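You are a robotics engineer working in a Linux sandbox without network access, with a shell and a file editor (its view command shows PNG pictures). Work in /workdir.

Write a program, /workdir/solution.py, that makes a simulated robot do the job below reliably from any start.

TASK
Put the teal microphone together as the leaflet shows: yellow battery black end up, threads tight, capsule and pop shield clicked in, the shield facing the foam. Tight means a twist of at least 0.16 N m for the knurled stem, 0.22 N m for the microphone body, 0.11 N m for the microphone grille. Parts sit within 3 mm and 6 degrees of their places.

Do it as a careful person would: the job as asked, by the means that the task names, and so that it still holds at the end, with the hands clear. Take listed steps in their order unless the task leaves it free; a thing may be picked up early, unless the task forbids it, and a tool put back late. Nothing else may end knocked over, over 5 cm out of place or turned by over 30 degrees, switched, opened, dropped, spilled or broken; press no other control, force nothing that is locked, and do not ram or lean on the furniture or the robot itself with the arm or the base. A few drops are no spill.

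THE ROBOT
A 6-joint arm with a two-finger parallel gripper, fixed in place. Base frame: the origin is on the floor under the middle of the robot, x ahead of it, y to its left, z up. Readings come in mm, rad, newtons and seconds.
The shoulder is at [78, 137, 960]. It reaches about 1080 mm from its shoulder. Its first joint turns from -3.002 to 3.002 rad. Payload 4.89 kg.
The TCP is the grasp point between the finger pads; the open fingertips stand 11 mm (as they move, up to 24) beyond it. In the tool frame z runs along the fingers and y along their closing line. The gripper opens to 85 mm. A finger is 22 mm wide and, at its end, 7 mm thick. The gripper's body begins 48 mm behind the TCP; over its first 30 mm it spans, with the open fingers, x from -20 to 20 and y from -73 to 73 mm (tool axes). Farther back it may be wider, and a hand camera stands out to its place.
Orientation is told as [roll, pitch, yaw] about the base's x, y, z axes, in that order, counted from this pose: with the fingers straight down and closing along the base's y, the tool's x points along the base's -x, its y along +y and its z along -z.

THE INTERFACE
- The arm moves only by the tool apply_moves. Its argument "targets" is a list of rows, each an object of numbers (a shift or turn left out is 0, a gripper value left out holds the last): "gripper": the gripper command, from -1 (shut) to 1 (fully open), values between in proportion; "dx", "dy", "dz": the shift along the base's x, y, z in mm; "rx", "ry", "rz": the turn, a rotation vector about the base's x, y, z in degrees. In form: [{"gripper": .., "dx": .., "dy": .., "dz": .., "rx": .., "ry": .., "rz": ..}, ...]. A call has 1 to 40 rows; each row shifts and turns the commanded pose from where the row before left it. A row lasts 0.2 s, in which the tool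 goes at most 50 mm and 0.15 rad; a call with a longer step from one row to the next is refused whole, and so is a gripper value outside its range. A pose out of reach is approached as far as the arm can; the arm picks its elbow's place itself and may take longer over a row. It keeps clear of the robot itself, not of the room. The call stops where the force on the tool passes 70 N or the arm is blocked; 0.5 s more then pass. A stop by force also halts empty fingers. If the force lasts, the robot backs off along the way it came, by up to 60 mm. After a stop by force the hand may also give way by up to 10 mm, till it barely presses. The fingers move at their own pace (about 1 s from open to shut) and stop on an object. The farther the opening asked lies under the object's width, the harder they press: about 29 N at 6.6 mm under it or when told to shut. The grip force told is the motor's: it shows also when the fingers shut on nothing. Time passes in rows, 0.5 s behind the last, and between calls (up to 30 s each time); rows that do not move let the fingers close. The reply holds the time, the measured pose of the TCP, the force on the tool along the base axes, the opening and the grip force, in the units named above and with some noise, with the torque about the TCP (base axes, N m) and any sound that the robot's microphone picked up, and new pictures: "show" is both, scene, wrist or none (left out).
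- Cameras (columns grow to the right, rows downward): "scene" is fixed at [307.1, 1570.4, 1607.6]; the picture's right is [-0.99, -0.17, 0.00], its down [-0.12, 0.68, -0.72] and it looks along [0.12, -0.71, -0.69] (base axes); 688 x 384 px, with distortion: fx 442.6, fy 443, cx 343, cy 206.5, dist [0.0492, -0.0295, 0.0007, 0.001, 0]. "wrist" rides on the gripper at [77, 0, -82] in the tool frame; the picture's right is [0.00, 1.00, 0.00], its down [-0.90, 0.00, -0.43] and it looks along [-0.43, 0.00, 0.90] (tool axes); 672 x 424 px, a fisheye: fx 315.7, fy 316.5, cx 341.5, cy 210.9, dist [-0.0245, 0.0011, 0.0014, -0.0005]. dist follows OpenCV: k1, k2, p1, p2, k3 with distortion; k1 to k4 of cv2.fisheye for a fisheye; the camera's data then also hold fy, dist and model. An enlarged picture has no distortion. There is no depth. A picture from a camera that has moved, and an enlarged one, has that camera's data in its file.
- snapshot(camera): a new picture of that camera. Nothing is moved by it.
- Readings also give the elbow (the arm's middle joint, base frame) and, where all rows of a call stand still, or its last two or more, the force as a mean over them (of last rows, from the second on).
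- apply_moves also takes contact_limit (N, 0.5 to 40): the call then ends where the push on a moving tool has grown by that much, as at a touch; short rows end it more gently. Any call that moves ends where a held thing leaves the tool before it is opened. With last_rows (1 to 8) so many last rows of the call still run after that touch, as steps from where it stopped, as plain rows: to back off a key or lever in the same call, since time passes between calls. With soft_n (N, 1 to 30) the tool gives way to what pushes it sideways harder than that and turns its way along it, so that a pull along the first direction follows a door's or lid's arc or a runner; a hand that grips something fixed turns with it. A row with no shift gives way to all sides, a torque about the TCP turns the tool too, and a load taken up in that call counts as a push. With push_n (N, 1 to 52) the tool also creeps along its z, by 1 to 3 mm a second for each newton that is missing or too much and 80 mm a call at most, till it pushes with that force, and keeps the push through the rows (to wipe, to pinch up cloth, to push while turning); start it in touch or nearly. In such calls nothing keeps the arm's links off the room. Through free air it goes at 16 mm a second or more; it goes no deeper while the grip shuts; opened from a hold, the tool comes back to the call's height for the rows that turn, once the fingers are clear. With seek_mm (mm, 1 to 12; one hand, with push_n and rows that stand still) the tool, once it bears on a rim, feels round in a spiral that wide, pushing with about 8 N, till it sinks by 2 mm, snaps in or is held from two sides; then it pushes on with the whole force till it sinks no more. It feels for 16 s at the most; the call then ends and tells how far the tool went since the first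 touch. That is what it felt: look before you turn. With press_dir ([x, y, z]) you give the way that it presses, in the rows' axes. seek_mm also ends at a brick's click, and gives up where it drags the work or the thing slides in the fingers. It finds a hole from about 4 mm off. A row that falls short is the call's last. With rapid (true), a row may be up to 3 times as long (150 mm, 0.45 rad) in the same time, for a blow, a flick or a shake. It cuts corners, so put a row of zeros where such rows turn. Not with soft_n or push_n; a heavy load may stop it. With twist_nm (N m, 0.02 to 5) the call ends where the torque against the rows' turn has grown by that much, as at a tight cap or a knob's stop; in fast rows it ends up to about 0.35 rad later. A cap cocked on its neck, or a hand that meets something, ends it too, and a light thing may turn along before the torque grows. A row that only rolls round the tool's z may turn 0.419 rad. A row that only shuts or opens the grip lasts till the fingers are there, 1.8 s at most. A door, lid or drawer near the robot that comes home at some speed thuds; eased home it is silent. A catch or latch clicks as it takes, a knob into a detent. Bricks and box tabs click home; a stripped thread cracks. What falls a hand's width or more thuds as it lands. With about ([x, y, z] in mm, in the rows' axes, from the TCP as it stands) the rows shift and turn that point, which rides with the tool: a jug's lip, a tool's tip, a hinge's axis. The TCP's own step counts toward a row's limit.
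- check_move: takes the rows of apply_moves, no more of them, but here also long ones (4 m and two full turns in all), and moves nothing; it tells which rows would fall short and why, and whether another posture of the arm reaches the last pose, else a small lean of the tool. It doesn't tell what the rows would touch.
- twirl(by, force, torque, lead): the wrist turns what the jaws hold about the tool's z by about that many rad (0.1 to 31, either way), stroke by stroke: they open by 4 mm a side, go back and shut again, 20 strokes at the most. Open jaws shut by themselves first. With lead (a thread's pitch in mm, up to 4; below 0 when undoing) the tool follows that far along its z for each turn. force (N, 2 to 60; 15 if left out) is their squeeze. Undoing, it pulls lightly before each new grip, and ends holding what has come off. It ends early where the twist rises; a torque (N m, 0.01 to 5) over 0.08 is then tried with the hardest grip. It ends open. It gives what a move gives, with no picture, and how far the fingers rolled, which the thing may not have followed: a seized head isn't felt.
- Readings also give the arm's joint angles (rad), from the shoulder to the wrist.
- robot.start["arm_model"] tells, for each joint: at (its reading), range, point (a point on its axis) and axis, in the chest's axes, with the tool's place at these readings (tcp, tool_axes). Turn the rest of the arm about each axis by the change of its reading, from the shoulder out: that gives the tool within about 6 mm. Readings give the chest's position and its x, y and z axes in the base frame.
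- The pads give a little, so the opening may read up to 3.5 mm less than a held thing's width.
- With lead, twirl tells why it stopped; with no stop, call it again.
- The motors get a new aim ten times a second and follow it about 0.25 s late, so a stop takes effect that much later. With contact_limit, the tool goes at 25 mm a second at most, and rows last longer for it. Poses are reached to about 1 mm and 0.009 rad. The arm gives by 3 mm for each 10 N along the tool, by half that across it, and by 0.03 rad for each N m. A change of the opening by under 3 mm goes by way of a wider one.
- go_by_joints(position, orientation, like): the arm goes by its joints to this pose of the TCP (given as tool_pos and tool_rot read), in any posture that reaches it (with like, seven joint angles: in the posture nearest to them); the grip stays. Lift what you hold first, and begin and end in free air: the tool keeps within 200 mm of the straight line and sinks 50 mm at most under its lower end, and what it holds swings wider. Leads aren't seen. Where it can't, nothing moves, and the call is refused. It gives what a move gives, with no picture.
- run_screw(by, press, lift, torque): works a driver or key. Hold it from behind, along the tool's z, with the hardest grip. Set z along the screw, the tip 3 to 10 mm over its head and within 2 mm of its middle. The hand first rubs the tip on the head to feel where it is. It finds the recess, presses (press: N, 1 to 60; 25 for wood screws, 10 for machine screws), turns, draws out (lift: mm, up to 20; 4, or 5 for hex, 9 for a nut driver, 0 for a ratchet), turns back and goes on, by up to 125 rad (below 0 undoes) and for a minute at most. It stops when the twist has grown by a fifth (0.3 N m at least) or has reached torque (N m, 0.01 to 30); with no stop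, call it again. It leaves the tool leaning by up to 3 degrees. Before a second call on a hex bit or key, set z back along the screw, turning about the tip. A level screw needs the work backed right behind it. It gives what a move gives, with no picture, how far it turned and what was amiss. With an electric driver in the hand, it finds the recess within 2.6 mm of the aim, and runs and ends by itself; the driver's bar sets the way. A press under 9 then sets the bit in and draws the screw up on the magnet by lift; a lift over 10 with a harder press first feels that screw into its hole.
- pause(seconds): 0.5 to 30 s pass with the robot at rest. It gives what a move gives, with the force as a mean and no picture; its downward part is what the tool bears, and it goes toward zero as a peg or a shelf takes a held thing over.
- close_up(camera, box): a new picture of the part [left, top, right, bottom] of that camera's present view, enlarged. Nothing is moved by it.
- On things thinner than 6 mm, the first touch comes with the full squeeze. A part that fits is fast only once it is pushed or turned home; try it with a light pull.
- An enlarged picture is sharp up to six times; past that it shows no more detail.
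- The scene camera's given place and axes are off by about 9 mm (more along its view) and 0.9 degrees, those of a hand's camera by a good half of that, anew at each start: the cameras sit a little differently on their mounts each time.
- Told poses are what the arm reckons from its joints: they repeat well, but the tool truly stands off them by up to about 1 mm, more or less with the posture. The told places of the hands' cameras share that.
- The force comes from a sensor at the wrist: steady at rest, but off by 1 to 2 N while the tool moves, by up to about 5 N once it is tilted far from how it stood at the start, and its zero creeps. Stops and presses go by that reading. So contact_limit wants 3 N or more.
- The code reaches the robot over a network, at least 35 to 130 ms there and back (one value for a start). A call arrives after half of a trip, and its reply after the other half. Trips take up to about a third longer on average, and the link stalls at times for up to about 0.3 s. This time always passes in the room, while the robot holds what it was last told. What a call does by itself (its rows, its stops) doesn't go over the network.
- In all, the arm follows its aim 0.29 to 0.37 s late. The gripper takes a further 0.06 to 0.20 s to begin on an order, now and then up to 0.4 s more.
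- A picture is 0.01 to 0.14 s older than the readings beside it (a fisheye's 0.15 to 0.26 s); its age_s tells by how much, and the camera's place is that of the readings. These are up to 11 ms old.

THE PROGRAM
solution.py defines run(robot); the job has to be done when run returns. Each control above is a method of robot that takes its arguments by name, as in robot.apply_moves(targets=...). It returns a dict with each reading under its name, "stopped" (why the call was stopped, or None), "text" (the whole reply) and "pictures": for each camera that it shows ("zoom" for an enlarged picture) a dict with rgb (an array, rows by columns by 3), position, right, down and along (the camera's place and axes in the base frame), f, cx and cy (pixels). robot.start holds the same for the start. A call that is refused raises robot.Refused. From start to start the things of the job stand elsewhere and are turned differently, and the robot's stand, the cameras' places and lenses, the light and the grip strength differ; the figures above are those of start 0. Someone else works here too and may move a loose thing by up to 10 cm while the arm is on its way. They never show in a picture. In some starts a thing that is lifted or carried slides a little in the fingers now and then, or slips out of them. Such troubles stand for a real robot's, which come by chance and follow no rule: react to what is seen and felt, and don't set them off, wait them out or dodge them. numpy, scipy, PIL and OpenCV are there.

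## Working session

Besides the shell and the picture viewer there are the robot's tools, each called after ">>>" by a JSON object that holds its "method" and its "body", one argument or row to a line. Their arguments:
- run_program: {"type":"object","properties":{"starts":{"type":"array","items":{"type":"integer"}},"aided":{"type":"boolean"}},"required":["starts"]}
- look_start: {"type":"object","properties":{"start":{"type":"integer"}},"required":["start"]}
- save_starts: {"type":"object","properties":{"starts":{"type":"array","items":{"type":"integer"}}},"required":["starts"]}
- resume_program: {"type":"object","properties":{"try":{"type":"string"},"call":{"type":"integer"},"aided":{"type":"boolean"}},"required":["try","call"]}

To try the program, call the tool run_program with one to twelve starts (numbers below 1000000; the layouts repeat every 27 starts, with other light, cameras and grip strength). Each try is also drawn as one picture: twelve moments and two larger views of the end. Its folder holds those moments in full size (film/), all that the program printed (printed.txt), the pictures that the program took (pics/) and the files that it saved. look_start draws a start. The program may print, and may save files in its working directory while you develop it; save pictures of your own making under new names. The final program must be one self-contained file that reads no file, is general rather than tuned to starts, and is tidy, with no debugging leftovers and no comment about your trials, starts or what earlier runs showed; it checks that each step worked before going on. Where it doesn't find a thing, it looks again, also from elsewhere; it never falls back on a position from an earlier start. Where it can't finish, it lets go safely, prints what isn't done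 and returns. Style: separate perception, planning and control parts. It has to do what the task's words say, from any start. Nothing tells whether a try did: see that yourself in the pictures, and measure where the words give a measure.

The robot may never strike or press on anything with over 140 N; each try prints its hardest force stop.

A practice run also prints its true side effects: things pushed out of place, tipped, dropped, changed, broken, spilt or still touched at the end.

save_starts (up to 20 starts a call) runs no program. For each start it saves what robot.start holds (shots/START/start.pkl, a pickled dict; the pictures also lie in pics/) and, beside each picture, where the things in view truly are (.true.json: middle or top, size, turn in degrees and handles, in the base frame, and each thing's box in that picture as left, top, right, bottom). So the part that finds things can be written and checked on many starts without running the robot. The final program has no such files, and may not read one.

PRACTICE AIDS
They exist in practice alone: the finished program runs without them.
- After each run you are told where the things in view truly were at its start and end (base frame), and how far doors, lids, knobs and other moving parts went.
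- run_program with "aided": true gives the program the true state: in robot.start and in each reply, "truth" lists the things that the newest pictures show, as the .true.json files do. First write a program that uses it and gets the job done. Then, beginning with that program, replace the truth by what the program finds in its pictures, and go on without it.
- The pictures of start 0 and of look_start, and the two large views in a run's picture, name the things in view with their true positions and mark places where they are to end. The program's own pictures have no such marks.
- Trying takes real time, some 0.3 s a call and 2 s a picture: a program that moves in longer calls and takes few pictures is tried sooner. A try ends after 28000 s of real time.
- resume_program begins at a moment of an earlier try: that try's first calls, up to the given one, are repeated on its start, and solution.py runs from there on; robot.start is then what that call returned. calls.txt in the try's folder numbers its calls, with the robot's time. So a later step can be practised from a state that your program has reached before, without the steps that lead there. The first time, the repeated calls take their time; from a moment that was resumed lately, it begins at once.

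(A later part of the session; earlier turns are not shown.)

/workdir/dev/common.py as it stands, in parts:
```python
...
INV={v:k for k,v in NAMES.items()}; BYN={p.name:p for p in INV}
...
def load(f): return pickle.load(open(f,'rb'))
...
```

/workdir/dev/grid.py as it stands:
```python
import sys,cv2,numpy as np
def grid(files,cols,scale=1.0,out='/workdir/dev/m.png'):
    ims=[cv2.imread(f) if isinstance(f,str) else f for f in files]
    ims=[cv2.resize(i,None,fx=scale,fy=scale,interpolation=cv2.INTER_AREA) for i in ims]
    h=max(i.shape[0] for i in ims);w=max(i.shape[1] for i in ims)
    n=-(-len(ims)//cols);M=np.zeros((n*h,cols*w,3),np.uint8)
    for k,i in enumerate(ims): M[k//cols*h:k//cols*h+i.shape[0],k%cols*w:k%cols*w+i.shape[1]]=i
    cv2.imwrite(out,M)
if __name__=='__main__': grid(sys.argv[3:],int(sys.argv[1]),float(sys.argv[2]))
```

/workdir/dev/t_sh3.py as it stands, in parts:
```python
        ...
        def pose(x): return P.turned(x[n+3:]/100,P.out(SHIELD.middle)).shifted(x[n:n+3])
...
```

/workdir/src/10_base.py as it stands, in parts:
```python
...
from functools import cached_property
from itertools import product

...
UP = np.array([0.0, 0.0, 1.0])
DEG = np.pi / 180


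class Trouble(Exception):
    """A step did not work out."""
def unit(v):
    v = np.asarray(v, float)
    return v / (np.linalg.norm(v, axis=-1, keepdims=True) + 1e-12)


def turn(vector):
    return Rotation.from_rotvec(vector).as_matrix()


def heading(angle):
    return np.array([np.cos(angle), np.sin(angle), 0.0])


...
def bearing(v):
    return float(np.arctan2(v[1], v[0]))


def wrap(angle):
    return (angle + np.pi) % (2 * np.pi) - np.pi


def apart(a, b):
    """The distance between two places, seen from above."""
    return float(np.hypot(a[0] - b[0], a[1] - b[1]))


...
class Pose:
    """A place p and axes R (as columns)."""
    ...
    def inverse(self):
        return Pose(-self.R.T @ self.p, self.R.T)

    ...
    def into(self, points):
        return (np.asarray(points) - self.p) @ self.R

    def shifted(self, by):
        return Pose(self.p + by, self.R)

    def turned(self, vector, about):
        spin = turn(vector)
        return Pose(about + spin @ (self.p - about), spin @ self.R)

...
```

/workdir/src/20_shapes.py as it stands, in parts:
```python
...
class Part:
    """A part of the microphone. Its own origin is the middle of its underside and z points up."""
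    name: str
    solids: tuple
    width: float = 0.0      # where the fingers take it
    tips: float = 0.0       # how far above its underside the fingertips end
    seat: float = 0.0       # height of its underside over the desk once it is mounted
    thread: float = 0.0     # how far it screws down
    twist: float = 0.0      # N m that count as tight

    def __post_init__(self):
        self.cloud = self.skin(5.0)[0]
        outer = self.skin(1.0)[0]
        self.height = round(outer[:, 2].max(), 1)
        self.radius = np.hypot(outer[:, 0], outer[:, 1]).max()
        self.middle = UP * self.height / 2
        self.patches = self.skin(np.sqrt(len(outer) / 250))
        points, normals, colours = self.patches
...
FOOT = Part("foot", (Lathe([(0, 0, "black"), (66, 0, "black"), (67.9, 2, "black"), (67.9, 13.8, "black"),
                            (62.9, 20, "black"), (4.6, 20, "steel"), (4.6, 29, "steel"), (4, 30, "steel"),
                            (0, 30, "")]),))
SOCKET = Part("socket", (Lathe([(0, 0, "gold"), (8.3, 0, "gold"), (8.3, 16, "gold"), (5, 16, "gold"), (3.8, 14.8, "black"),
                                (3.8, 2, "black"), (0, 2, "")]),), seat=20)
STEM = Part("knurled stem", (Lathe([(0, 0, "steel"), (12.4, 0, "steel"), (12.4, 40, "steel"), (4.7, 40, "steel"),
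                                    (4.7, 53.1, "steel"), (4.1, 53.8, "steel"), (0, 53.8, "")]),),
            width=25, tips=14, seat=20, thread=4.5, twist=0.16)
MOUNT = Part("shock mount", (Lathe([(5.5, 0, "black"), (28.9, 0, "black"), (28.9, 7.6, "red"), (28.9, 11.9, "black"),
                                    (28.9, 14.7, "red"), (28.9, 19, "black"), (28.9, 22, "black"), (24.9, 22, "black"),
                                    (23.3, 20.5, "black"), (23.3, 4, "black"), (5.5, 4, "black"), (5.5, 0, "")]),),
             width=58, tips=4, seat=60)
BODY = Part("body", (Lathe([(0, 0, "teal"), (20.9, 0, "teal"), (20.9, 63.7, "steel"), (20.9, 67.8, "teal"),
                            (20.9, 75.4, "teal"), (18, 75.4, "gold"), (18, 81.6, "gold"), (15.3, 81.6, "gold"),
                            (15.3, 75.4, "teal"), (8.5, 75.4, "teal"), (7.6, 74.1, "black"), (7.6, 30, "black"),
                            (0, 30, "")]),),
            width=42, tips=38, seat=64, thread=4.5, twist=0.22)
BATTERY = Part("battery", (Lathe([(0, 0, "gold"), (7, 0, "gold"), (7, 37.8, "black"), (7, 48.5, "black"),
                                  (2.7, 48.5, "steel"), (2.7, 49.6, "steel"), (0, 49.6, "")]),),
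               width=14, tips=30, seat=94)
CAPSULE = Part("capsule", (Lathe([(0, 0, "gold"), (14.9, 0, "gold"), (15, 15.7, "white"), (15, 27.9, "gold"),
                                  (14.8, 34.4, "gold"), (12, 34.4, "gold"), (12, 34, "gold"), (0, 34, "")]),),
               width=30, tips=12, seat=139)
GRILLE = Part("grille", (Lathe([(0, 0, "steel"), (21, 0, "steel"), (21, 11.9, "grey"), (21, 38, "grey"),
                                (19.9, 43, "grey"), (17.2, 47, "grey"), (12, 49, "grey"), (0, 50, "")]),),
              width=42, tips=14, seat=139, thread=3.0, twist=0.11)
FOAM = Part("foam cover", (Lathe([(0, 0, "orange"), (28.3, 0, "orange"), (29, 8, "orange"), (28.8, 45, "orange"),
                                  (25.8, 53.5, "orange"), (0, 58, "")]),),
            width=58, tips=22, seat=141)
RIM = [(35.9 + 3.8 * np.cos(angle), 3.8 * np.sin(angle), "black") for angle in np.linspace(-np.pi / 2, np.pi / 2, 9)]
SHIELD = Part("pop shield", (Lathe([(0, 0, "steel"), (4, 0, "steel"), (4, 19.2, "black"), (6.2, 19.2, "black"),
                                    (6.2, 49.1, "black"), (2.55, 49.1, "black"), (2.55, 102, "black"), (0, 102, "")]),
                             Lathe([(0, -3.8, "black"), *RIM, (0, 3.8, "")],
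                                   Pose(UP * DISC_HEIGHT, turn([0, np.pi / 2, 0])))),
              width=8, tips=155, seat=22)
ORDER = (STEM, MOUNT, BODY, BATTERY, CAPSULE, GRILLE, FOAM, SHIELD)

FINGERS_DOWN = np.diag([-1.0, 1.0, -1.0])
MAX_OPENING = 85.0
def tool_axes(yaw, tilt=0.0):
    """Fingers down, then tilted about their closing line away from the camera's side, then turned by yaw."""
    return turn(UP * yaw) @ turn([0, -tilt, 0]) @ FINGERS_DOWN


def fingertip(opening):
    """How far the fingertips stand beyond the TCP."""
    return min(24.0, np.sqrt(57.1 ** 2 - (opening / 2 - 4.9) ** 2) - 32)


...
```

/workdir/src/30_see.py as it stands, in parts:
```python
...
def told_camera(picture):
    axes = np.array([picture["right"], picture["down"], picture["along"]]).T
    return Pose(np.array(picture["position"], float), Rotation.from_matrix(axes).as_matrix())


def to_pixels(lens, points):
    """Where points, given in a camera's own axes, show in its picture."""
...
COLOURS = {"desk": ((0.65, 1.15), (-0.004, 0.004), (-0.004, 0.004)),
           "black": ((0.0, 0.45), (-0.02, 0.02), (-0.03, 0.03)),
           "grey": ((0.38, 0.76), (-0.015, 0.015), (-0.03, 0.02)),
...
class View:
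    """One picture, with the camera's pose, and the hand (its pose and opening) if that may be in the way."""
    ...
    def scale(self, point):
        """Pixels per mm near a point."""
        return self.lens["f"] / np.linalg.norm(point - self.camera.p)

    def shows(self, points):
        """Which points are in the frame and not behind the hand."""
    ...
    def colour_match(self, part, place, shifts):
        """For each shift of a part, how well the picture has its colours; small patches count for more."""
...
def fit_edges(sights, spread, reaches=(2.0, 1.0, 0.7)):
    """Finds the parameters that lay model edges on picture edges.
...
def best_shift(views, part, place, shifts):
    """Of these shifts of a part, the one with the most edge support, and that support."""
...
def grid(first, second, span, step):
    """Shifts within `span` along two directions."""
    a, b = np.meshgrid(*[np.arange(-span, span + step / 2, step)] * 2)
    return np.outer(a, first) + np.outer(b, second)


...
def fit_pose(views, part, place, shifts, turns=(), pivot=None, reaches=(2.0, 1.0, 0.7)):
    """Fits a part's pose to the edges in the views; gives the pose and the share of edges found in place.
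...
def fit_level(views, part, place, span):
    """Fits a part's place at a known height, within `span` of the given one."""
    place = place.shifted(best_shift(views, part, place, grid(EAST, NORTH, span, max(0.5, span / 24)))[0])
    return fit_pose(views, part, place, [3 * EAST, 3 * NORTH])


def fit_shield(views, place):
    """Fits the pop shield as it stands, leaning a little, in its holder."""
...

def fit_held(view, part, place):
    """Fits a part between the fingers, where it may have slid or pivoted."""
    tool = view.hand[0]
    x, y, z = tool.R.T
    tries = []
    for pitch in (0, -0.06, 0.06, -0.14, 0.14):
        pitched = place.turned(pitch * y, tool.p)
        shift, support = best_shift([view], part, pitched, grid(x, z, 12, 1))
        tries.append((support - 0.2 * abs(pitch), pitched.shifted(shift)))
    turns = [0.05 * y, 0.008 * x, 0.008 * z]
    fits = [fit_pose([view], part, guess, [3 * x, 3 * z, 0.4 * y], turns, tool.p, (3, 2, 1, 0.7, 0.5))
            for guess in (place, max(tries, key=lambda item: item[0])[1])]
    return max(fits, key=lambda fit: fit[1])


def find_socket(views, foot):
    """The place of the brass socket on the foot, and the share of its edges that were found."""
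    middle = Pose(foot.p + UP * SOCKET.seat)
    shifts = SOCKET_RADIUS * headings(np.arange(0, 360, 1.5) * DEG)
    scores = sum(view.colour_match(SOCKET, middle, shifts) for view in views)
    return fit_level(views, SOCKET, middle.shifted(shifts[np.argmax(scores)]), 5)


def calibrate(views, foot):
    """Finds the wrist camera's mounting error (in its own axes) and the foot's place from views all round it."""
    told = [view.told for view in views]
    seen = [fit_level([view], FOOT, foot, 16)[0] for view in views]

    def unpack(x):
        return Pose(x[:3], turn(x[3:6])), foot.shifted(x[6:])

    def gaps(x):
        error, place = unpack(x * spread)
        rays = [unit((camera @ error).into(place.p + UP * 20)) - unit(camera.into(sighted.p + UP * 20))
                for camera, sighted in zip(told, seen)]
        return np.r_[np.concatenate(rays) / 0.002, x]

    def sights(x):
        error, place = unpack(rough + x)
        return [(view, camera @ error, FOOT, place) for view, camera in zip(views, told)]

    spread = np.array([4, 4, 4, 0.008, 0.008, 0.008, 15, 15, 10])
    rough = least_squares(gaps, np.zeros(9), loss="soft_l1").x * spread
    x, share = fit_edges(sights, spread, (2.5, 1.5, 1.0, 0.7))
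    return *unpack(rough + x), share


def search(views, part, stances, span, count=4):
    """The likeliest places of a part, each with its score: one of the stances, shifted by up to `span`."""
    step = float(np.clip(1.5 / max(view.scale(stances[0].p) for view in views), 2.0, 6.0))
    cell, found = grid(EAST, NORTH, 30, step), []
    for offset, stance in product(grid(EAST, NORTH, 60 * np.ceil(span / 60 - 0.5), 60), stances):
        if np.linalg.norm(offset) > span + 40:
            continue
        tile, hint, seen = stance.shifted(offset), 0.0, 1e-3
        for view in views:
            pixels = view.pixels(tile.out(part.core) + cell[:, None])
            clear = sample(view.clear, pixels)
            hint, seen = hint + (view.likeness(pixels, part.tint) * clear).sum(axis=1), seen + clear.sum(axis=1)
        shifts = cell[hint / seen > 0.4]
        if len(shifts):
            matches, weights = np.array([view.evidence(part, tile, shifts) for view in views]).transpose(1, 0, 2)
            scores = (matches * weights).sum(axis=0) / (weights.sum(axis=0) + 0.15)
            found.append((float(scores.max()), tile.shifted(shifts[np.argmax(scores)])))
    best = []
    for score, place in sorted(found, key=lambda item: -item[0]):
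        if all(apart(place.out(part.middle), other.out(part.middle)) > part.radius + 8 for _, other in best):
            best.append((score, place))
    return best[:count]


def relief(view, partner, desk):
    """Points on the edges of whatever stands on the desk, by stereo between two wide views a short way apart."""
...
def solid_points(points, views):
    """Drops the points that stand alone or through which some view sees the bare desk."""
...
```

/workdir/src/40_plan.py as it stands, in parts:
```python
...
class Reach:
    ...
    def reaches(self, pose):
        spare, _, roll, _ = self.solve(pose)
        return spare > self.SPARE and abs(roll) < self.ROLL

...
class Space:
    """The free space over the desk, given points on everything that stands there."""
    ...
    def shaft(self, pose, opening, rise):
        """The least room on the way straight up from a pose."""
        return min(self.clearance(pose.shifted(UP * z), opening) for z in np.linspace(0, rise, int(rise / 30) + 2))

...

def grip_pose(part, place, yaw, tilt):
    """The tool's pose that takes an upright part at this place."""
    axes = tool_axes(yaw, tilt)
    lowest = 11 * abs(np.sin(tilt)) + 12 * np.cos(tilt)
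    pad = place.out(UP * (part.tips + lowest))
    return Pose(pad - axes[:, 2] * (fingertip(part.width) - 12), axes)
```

```bash
cd /workdir; python3 - <<'E'
s=open('src/20_shapes.py').read()
s=s.replace('''    seat: float = 0.0       # height of its underside over the desk once it is mounted
    thread: float = 0.0     # how far it screws down
    twist: float = 0.0      # N m that count as tight
''','''    mouth: float = 0.0      # height of its underside over the desk where it meets what is already built
    seat: float = 0.0       # the same once it is mounted
    thread: float = 0.0     # how much of that way it is screwed
    twist: float = 0.0      # N m that count as tight
    clicks: bool = False
''')
s=s.replace('tips=14, seat=20, thread=4.5','tips=14, mouth=30, seat=20, thread=4.7').replace('tips=4, seat=60','tips=4, mouth=74, seat=60').replace('tips=38, seat=64, thread=4.5','tips=38, mouth=74, seat=64, thread=4.7')
s=s.replace('tips=30, seat=94','tips=30, mouth=140, seat=89').replace('tips=12, seat=139)','tips=13, mouth=146, seat=139, clicks=True)').replace('tips=14, seat=139, thread','tips=14, mouth=146, seat=139, thread')
s=s.replace('tips=22, seat=141','tips=22, mouth=186, seat=141').replace('tips=155, seat=22','tips=155, mouth=36, seat=22, clicks=True')
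s=s.replace('''ORDER = (STEM''','''HOLDER_FLOOR = 4.5
ORDER = (STEM''')
open('src/20_shapes.py','w').write(s)

s=open('src/30_see.py').read()
a=s.index('def fit_held('); b=s.index('def find_socket(')
s=s[:a]+'''def fit_held(view, part, place):
    """Fits a part between the fingers, where it may have slid or pivoted."""
    tool = view.hand[0]
    x, y, z = tool.R.T
    shifts, tries = [3 * x, 3 * z, 0.4 * y], []
    for pitch in (0, -0.06, 0.06, -0.14, 0.14):
        pitched = place.turned(pitch * y, tool.p)
        shift, support = best_shift([view], part, pitched, grid(x, z, 14, 1))
        tries.append((support - 0.2 * abs(pitch), pitched.shifted(shift)))
    fits = [fit_pose([view], part, guess, shifts, [0.05 * y, 0.008 * x, 0.008 * z], tool.p, (3, 2, 1, 0.7, 0.5))
            for guess in (place, max(tries, key=lambda item: item[0])[1])]
    fitted, share = max(fits, key=lambda fit: fit[1])
    if part is not SHIELD and fitted.axis @ place.axis > np.cos(2 * DEG):
        return fit_pose([view], part, place.shifted(fitted.out(part.middle) - place.out(part.middle)), shifts)
    return fitted, share


'''+s[b:]
a=s.index('def calibrate('); b=s.index('def search(')
s=s[:a]+'''def calibrate(views, foot):
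    """Finds the wrist camera's mounting error (in its own axes) and the foot's place from views all round it."""
    rim = foot.out(FOOT.cloud)
    fits = [(view, *fit_level([view], FOOT, foot, 24)) for view in views if view.shows(rim).mean() > 0.6]
    sightings = [(view, unit(view.camera.into(place.out(FOOT.middle)))) for view, place, share in fits if share > 0.5]
    if len(sightings) < 3:
        raise Trouble("the foot shows in too few pictures")

    def unpack(x):
        return Pose(x[:3], turn(x[3:6])), foot.shifted(x[6:])

    def gaps(x):
        error, place = unpack(x * spread)
        rays = [unit((view.told @ error).into(place.out(FOOT.middle))) - ray for view, ray in sightings]
        return np.r_[np.concatenate(rays) / 0.002, x]

    def sights(x):
        error, place = unpack(rough + x)
        return [(view, view.told @ error, FOOT, place) for view, _ in sightings]

    spread = np.array([4, 4, 4, 0.008, 0.008, 0.008, 15, 15, 10])
    rough = least_squares(gaps, np.zeros(9), loss="soft_l1").x * spread
    error, place = unpack(rough + fit_edges(sights, spread, (2.5, 1.5, 1.0, 0.7))[0])
    for view in views:
        view.camera = view.told @ error
    return error, place


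def stances(part, point):
    """The ways in which a part may stand at this point of the desk."""
    if part is SHIELD:
        return [Pose(point + UP * HOLDER_FLOOR, turn(UP * yaw)) for yaw in np.arange(0, 180, 20) * DEG]
    return [Pose(point)]


'''+s[b:]
s=s.replace('def search(views, part, stances, span, count=4):','def search(views, part, poses, span, count=4):').replace('one of the stances, shifted','one of the poses, shifted').replace('view.scale(stances[0].p)','view.scale(poses[0].p)').replace('60), stances):','60), poses):')
s+='''def foot_guesses(view, middle):
    """Where the room camera sees a foot, first those places that have the brightest parts near them."""
    feet, foams, bodies = (search([view], part, stances(part, middle), 1000) for part in (FOOT, FOAM, BODY))

    def merit(score, place):
        return score + sum(max([s for s, p in group if apart(p.p, place.p) < 450], default=0) for group in (foams, bodies))

    return [place.p for score, place in sorted(feet, key=lambda item: -merit(*item)) if score > 0.12]


def overlaps(part, place, things):
    """Whether a part at this place would stand in one of the things (parts with their places)."""
    def girth(thing):
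        return 8.0 if thing is SHIELD else thing.radius
    return any(apart(place.out(part.middle), there.out(other.middle)) < 0.75 * (girth(part) + girth(other))
               for other, there in things if other is not part)


def find_parts(views, foot):
    """The places of the loose parts round the foot; where two matches overlap, the better one counts."""
    matches = [(score, part, place) for part in ORDER
               for score, place in search(views, part, stances(part, foot.p), 450)]
    places = {}
    for score, part, place in sorted(matches, key=lambda match: -match[0]):
        if score > 0.14 and part not in places and not overlaps(part, place, [(FOOT, foot), *places.items()]):
            places[part] = fit_shield(views, place)[0] if part is SHIELD else place
    return places


def other_things(pairs, things, desk):
    """Points on all that stands on the desk apart from the known things, from stereo pairs."""
    points = np.vstack([relief(view, partner, desk) for pair in pairs for view, partner in (pair, pair[::-1])])
    points = solid_points(points, [view for pair in pairs for view in pair])
    known = cKDTree(np.vstack([place.out(part.cloud) for part, place in things]))
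    points = points[known.query(points)[0] > 14]
    return points[np.unique(np.round(points / 5), axis=0, return_index=True)[1]]


class Eyes:
    """Takes pictures with the wrist camera and measures parts in them."""

    def __init__(self, arm):
        self.arm, self.lens = arm, arm.robot.start["pictures"]["wrist"]
        self.white, self.error = None, Pose(np.zeros(3))

    def view(self, picture):
        view = View(picture, (self.arm.pose, self.arm.opening), self.white)
        view.camera = view.told @ self.error
        return view

    def wide(self):
        return self.view(self.arm.snapshot())

    def close(self, points, margin):
        """An enlarged view of these points with `margin` mm to spare."""
        local = (self.arm.pose @ self.arm.mount @ self.error).into(points)
        pixels, size = to_pixels(self.lens, local), np.array(self.lens["rgb"].shape[1::-1])
        half = np.ptp(pixels, axis=0).max() / 2 + margin * self.lens["f"] / np.linalg.norm(local, axis=1).mean()
        half = np.clip(half, 30, size.min() / 2 - 2)
        middle = np.clip((pixels.min(axis=0) + pixels.max(axis=0)) / 2, half, size - half)
        return self.view(self.arm.close_up([*(middle - half), *(middle + half)]))

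    def confirm(self, part, place, span, things=()):
        """The exact place of a part that is within `span` of the given one, or None if it is not there."""
        view = self.close(place.out(part.cloud), span + 5)
        view.screens = [(other, there) for other, there in things if other is not part]
        place, share = fit_shield([view], place) if part is SHIELD else fit_level([view], part, place, span)
        return place if self.convincing(view, part, place, share) else None

    @staticmethod
    def convincing(view, part, place, share):
        return share > 0.55 and view.colour_match(part, place, np.zeros((1, 3)))[0] > 0.45


'''
open('src/30_see.py','w').write(s)

s=open('src/40_plan.py').read()
s=s[:s.index('def grip_pose(')]
s+='''def grip_pose(part, place, yaw, tilt):
    """The tool's pose that takes an upright part at this place."""
    axes = tool_axes(yaw, tilt)
    lowest = 11 * abs(np.sin(tilt)) + 12 * np.cos(tilt)
    pad = place.out(UP * (part.tips + lowest))
    return Pose(pad - axes[:, 2] * (fingertip(part.width) - 12), axes)


def aligned(tool, part, held, seat):
    """The pose nearest to the tool's that has the held part upright at its seat, the shield facing the right way."""
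    place = tool @ held
    spin = unit(np.cross(place.axis, UP)) * place.lean
    if part is SHIELD:
        spin = spin + UP * wrap(2 * (bearing(seat.R[:, 0]) - bearing(place.R[:, 0]))) / 2
    return tool.turned(spin, place.p).shifted(seat.p - place.p)


@dataclass
class Bench:
    """What is known about the desk: the microphone as far as it is built, the loose parts and other things."""
    foot: Pose
    socket: Pose
    others: np.ndarray = field(default_factory=lambda: np.zeros((0, 3)))
    loose: dict = field(default_factory=dict)
    mounted: list = field(default_factory=list)

    @property
    def desk(self):
        return self.foot.p[2]

    def seat(self, part, above=0.0):
        if part is SHIELD:
            return Pose(self.socket.p + UP * (part.seat - SOCKET.seat + above),
                        turn(UP * bearing(self.socket.p - self.foot.p)))
        return self.foot.shifted(UP * (part.seat + above))

    def stack(self):
        return [(FOOT, self.foot), (SOCKET, self.socket)] + [(part, self.seat(part)) for part in self.mounted]

    def things(self):
        return self.stack() + list(self.loose.items())

    def move_foot(self, place):
        self.foot, self.socket = place, self.socket.shifted(place.p - self.foot.p)


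class Planner:
    """Chooses poses of the hand that are in reach and keep clear of everything on the bench."""
    YAWS = np.arange(160, -161, -8) * DEG
    ENOUGH = 20.0

    def __init__(self, reach, mount):
        self.reach, self.mount, self.bench = reach, mount, None

    def space(self, *without):
        if self.bench is None:
            return Space(self.reach, USUAL_DESK, np.zeros((0, 3)))
        clouds = [place.out(part.cloud) for part, place in self.bench.things() if part not in without]
        return Space(self.reach, self.bench.desk, np.vstack([self.bench.others, *clouds]))

    def lookout(self, point, height, yaw, tilt):
        """A pose with the camera `height` above a point, or as near to that as the arm gets."""
        axes, inward = tool_axes(yaw, tilt), -heading(self.reach.outward(point))
        poses = (Pose(point + UP * height + back * inward - axes @ self.mount.p, axes) for back in range(0, 600, 15))
        return next((pose for pose in poses if self.reach.reaches(pose)), None)

    def stereo_stations(self, foot):
        """Pairs of poses over and beside the foot: first looking down, then looking out across the desk."""
        yaw = self.reach.outward(foot.p)
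        out, along = heading(yaw), heading(yaw + np.pi / 2)
        down = [(side, 430, -10 * DEG, 30, 40) for side in (-230, 0, 230)]
        across = [(side, 450, 22 * DEG, 12, 26) for side in (230, 0, -230)]
        for side, height, tilt, back, aside in down + across:
            first = self.lookout(foot.p + side * along - 30 * out, height, yaw, tilt)
            yield first, first.shifted(-back * out - aside * np.copysign(1, side) * along)

    def near_views(self):
        """Poses close over the foot from different sides."""
        space, foot = self.space(), self.bench.foot.p
        for yaw, height, tilt in ((100, 170, 0), (50, 75, 0), (0, 110, 25), (-50, 170, 0), (-100, 75, 0)):
            options = (Pose(foot + UP * (height + more) - back * heading(self.reach.outward(foot)),
                            tool_axes(self.reach.outward(foot) + yaw * DEG, tilt * DEG))
                       for more in (0, 40, 90) for back in (0, 40))
            yield from islice((pose for pose in options if space.shaft(pose, MAX_OPENING, 200) > 15), 1)

    @staticmethod
    def opening(part):
        return min(MAX_OPENING, part.width + 18)

    def pick(self, part):
        """The pose for taking a loose part such that it can be mounted in the same grip."""
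        place, space = self.bench.loose[part], self.space(part)
        outward, options = self.reach.outward(place.p), []
        for tilt in np.array((30, 22, 38) if part is SHIELD else (0, 15, 30, -15)) * DEG:
            yaws = bearing(place.R[:, 0]) + np.array([-0.5, 0.5]) * np.pi if part is SHIELD else outward + self.YAWS
            grips = [grip_pose(part, place, yaw, tilt) for yaw in yaws]
            there = min(10.0, self.setting(part, grips[0].inverse() @ place)[0])
            for yaw, grip in zip(yaws, grips):
                room = min(self.ENOUGH, space.shaft(grip, self.opening(part), part.height - part.tips + 90))
                awkward = abs(wrap(yaw - outward)) + (len(options) // 2 if part is SHIELD else 6 * abs(tilt))
                options.append((min(room, there) >= 2, room + there - awkward, grip))
        free, _, grip = max(options, key=lambda option: option[:2])
        if not free:
            raise Trouble(f"there is no room to take the {part.name}")
        return grip

    def setting(self, part, held):
        """The room for the hand, and its pose, as it brings a held part to its seat."""
        bench = self.bench
        seat = bench.seat(part, part.thread)
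        space = self.space(part) if part is SHIELD else self.space(part, *bench.mounted)
        outward = self.reach.outward(seat.p)
        if part is SHIELD:
            poses = [seat.turned(UP * yaw, seat.p) @ held.inverse() for yaw in (0, np.pi)]
        else:
            plain = seat @ held.inverse()
            poses = [plain.turned(UP * (outward + yaw + np.pi / 2 - bearing(plain.R[:, 1])), seat.p) for yaw in self.YAWS]
        rooms = [min(self.ENOUGH, space.shaft(pose, part.width + 10, part.mouth - part.seat + 25)) for pose in poses]
        if part.thread:
            rooms = [min(rooms[i:i + 6]) if i + 6 <= len(rooms) else -1 for i in range(len(rooms))]
        return max(zip(rooms, poses), key=lambda option: option[0] - abs(self.reach.yaw(option[1]) - outward))

    def stroke(self, part):
        """The longest free run of poses that turns a part clockwise on its thread."""
        seat = self.bench.seat(part, part.thread / 2)
        space, runs = self.space(part, *self.bench.mounted), []
        for tilt in np.array((0, 12, 24)) * DEG:
            poses = [grip_pose(part, seat, self.reach.outward(seat.p) + yaw, tilt) for yaw in self.YAWS]
            free = [space.shaft(pose, part.width + 12, part.height) > 9 for pose in poses]
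            for good, run in groupby(zip(free, poses), key=lambda item: item[0]):
                run = [pose for _, pose in run]
                runs += [(min(len(run), 14) - 12 * tilt, len(run), run)] if good else []
        run = max(runs, key=lambda item: item[:2], default=(0, 0, []))[2]
        if len(run) < 5:
            raise Trouble(f"there is no room to turn the {part.name}")
        return run


'''
open('src/40_plan.py','w').write(s)
s=open('src/10_base.py').read()
s=s.replace('import product','import groupby, islice, product').replace('''DEG = np.pi / 180
''','''DEG = np.pi / 180
USUAL_DESK = 760.0      # a first guess at the desk's height, until it is measured
''')
open('src/10_base.py','w').write(s)
E
cat > src/50_ctrl.py <<'E'
# ======================================================================== control

class Arm:
    """Moves the robot and keeps its latest readings."""

    def __init__(self, robot):
        self.robot = robot
        self.read(robot.start)
        self.aim = self.pose
        self.mount = self.pose.inverse() @ told_camera(robot.start["pictures"]["wrist"])

    def read(self, reply):
        self.pose = Pose(np.array(reply["tool_pos"]),
                         Rotation.from_euler("xyz", reply["tool_rot"]).as_matrix() @ FINGERS_DOWN)
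        self.force, self.torque = np.array(reply["contact_force"]), np.array(reply["torque"])
        self.opening, self.stopped = reply["grip_width"], reply["stopped"]
        self.heard = " ".join(line for line in reply["text"].splitlines() if line.startswith("heard"))

    def follow(self, way, opening=None, rest=0, **limits):
        """Runs through the poses, one row each, then `rest` rows at a standstill. Tells whether it got to the end."""
        rows = []
        for before, after in zip([self.aim, *way], way):
            step = np.r_[after.p - before.p, Rotation.from_matrix(after.R @ before.R.T).as_rotvec(degrees=True)]
            rows.append(dict(zip(("dx", "dy", "dz", "rx", "ry", "rz"), step.tolist())))
        rows += [{"dx": 0.0} for _ in range(max(rest, not rows))]
        if opening is not None:
            rows[0]["gripper"] = float(np.clip(2 * opening / MAX_OPENING - 1, -1, 1))
        for first in range(0, len(rows), 40):
            try:
                self.read(self.robot.apply_moves(targets=rows[first:first + 40], **limits))
            except self.robot.Refused as refusal:
                self.aim = self.pose
                raise Trouble(f"a move was refused: {refusal}") from refusal
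            if self.stopped or "push_n" in limits:
                self.aim = self.pose
                return False
        self.aim = way[-1] if way else self.aim
        return True

    def go(self, goal, pace=35.0, **options):
        """A short straight move of `pace` mm a row."""
        start = self.aim
        spin = Rotation.from_matrix(goal.R @ start.R.T).as_rotvec()
        count = int(max(np.linalg.norm(goal.p - start.p) / pace, np.linalg.norm(spin) / 0.12)) + 1
        return self.follow([Pose(start.p + t * (goal.p - start.p), turn(t * spin) @ start.R)
                            for t in np.arange(1, count + 1) / count], **options)

    def go_exactly(self, goal, **options):
        """Like go, but counted from where the tool is read to be, which takes out the play in the joints."""
        self.aim = self.pose
        return self.go(goal, **options)

    def rise(self, height, **options):
        return self.go(self.aim.shifted(UP * height), **options)

    def press(self, force, rows=3, **options):
        """Pushes straight down with this force."""
        self.follow([], rest=rows, push_n=force, press_dir=[0, 0, -1], **options)

    def set_opening(self, opening):
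        self.follow([], opening=opening)

    def wait(self, seconds):
        self.read(self.robot.pause(seconds=seconds))

    def twist(self, point):
        """The torque on the tool about the vertical through this point."""
        return float(self.torque[2] + np.cross(self.pose.p - point, self.force)[2] / 1000)

    def snapshot(self, camera="wrist"):
        return self.robot.snapshot(camera=camera)["pictures"][camera]

    def close_up(self, box):
        return self.robot.close_up(camera="wrist", box=[int(round(v)) for v in box])["pictures"]["zoom"]


E
cat > dev/t_scene.py <<'E'
from common import *
import json
for s in range(int(sys.argv[1]),14,2):
    st=pickle.load(open(f'/workdir/shots/{s}/start.pkl','rb')); T={}
    for j in glob.glob(f'/workdir/shots/{s}/pics/*.true.json'):
        t=json.load(open(j)); t=t if isinstance(t,list) else t.get('things',t)
        for x in t: T[x['name']]=x
    t0=time.time(); v=View(st['pictures']['scene']); F=T['round microphone foot']['centre']
    g=foot_guesses(v,np.array([60,0,760.])); print(s,[round(apart(p,F)) for p in g],round(time.time()-t0),[[(round(a,2),round(apart(b.p,T[INV[p]]['centre']))) for a,b in search([v],p,stances(p,np.r_[F[:2],760]),450,2)] if INV[p] in T else None for p in (FOOT,FOAM,BODY)],flush=True)
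E
cd dev; export OMP_NUM_THREADS=1 OPENBLAS_NUM_THREADS=1; (python3 t_scene.py 0 > o0.txt &  python3 t_scene.py 1 > o1.txt; wait); cat o0.txt o1.txt
```

```text
0 [9, 380, 1045, 1138] 3 [[(0.34, 9), (0.17, 452)], [(0.67, 11), (0.0, 52)], [(0.12, 11), (0.05, 349)]]
2 [33, 1021, 1505, 405] 3 [[(0.45, 29), (0.25, 404)], [(0.67, 23), (0.14, 65)], [(0.35, 20), (0.09, 285)]]
4 [6, 856, 1248, 1309] 2 [[(0.59, 4), (0.25, 423)], [(0.34, 9), (0.07, 34)], [(0.29, 5), (0.08, 482)]]
6 [14, 290, 558, 415] 2 [[(0.44, 13), (0.28, 404)], [(0.22, 14), (0.08, 47)], [(0.32, 9)]]
8 [41, 286, 417, 395] 2 [[(0.53, 37), (0.23, 419)], [(0.66, 36), (0.1, 26)], [(0.05, 287), (0.04, 251)]]
10 [21, 239, 727, 547] 2 [[(0.48, 18), (0.17, 237)], [(0.72, 17)], [(0.32, 17), (0.03, 299)]]
12 [19, 560, 779, 747] 2 [[(0.57, 20), (0.2, 499)], [(0.4, 24), (0.14, 69)], [(0.25, 22), (0.07, 18)]]
1 [16, 315, 456, 1065] 2 [[(0.3, 16), (0.21, 451)], [(0.62, 15), (0.22, 38)], [(0.3, 14), (0.09, 346)]]
3 [18, 928, 350, 1813] 3 [[(0.52, 17), (0.25, 349)], [(0.69, 21), (0.06, 65)], [(0.34, 18), (0.04, 53)]]
5 [835, 957, 432, 1785] 2 [[(0.19, 429), (0.15, 326)], [(0.68, 18), (0.04, 49)], [(0.3, 23), (0.04, 56)]]
7 [20, 315, 403, 1033] 2 [[(0.61, 19), (0.25, 407)], [(0.31, 15), (0.06, 203)], [(0.34, 15), (0.07, 45)]]
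9 [8, 430, 755, 1066] 2 [[(0.51, 7), (0.21, 428)], [(0.6, 4), (0.14, 43)], [(0.2, 8), (0.04, 371)]]
11 [19, 736, 837] 2 [[(0.61, 23), (0.16, 367)], [(0.68, 18), (0.08, 156)], [(0.33, 24), (0.05, 76)]]
13 [42, 365, 409, 1124] 3 [[(0.48, 40), (0.24, 411)], [(0.67, 38), (0.18, 36)], [(0.29, 36), (0.05, 39)]]
```

```bash
cd /workdir; wc -l src/*.py; ls src
```

```text
   90 src/10_base.py
  174 src/20_shapes.py
  458 src/30_see.py
  254 src/40_plan.py
   76 src/50_ctrl.py
 1052 total
10_base.py
20_shapes.py
30_see.py
40_plan.py
50_ctrl.py
```

View /workdir/shots/5/pics/000_scene.png

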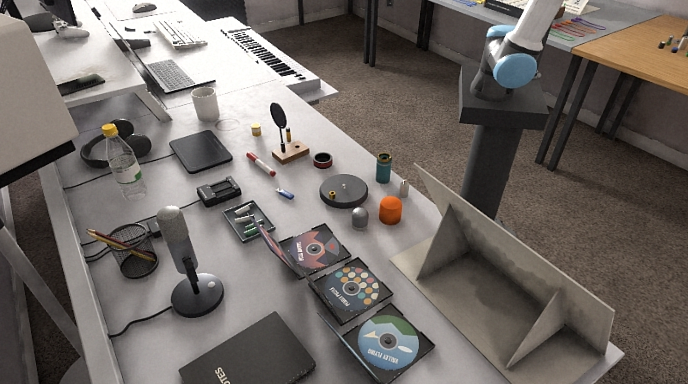

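```bash
cd /workdir; python3 - <<'E'
s=open('src/30_see.py').read()
a=s.index('def foot_guesses('); b=s.index('def overlaps(')
s=s[:a]+'''def work_areas(view, middle):
    """Where the room camera sees parts: first the places that have the most other parts near them."""
    groups = [search([view], part, stances(part, middle), 1000, 2) for part in (FOOT, FOAM, BODY, MOUNT, CAPSULE)]

    def merit(match):
        near = [max([s for s, p in group if apart(p.p, match[1].p) < 400], default=0) for group in groups]
        return match[0] + sum(near) + 0.3 * any(match is foot for foot in groups[0]) * (match[0] > 0.29)

    return [place.p for score, place in sorted(sum(groups, []), key=merit, reverse=True) if score > 0.2]


'''+s[b:]
s=s.replace('"black": ((0.0, 0.45)','"black": ((0.0, 0.5)')
open('src/30_see.py','w').write(s)
E
cd dev; sed -i 's/g=foot_guesses/g=work_areas/; s/,\[\[(round(a,2).*flush/,v.white.round(),sample(v.colour,v.pixels(np.array([F])+[[30,0,2]])).round(2),flush/' t_scene.py;  export OMP_NUM_THREADS=1 OPENBLAS_NUM_THREADS=1; (python3 t_scene.py 0 > o0.txt &  python3 t_scene.py 1 > o1.txt; wait); cat o0.txt o1.txt
```

```text
0 [9, 207, 189, 137, 809] 9 [167. 164. 160.] [[0.56 0.57 0.59]]
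2 [24, 125, 192, 249, 270, 750, 1505] 9 [164. 155. 150.] [[0.51 0.53 0.54]]
4 [8, 206, 173, 158, 195, 981] 5 [151. 145. 147.] [[0.37 0.39 0.4 ]]
6 [14, 231, 274, 169, 783, 896] 4 [171. 165. 159.] [[0.4  0.39 0.4 ]]
8 [41, 199, 191, 271, 415, 924] 6 [169. 166. 162.] [[1.01 1.01 1.02]]
10 [21, 240, 161, 124, 165, 342, 727] 6 [157. 157. 166.] [[0.48 0.49 0.51]]
12 [19, 124, 146, 191, 193, 242, 779] 5 [151. 144. 142.] [[0.31 0.32 0.34]]
1 [16, 226, 188, 219, 231, 243, 456, 1017] 7 [168. 157. 148.] [[0.53 0.56 0.58]]
3 [18, 276, 144, 194, 187, 350, 909] 8 [147. 140. 134.] [[0.5  0.51 0.52]]
5 [170, 155, 149, 432, 834] 8 [159. 154. 152.] [[0.75 0.75 0.76]]
7 [20, 147, 252, 203, 282, 403, 1014] 5 [150. 157. 159.] [[0.35 0.37 0.38]]
9 [8, 168, 207, 301, 423, 930] 5 [182. 181. 180.] [[0.43 0.44 0.45]]
11 [19, 137, 182, 269, 187] 5 [219. 213. 214.] [[0.37 0.38 0.39]]
13 [42, 208, 137, 73, 224, 409, 979] 7 [153. 154. 151.] [[0.67 0.67 0.68]]
```

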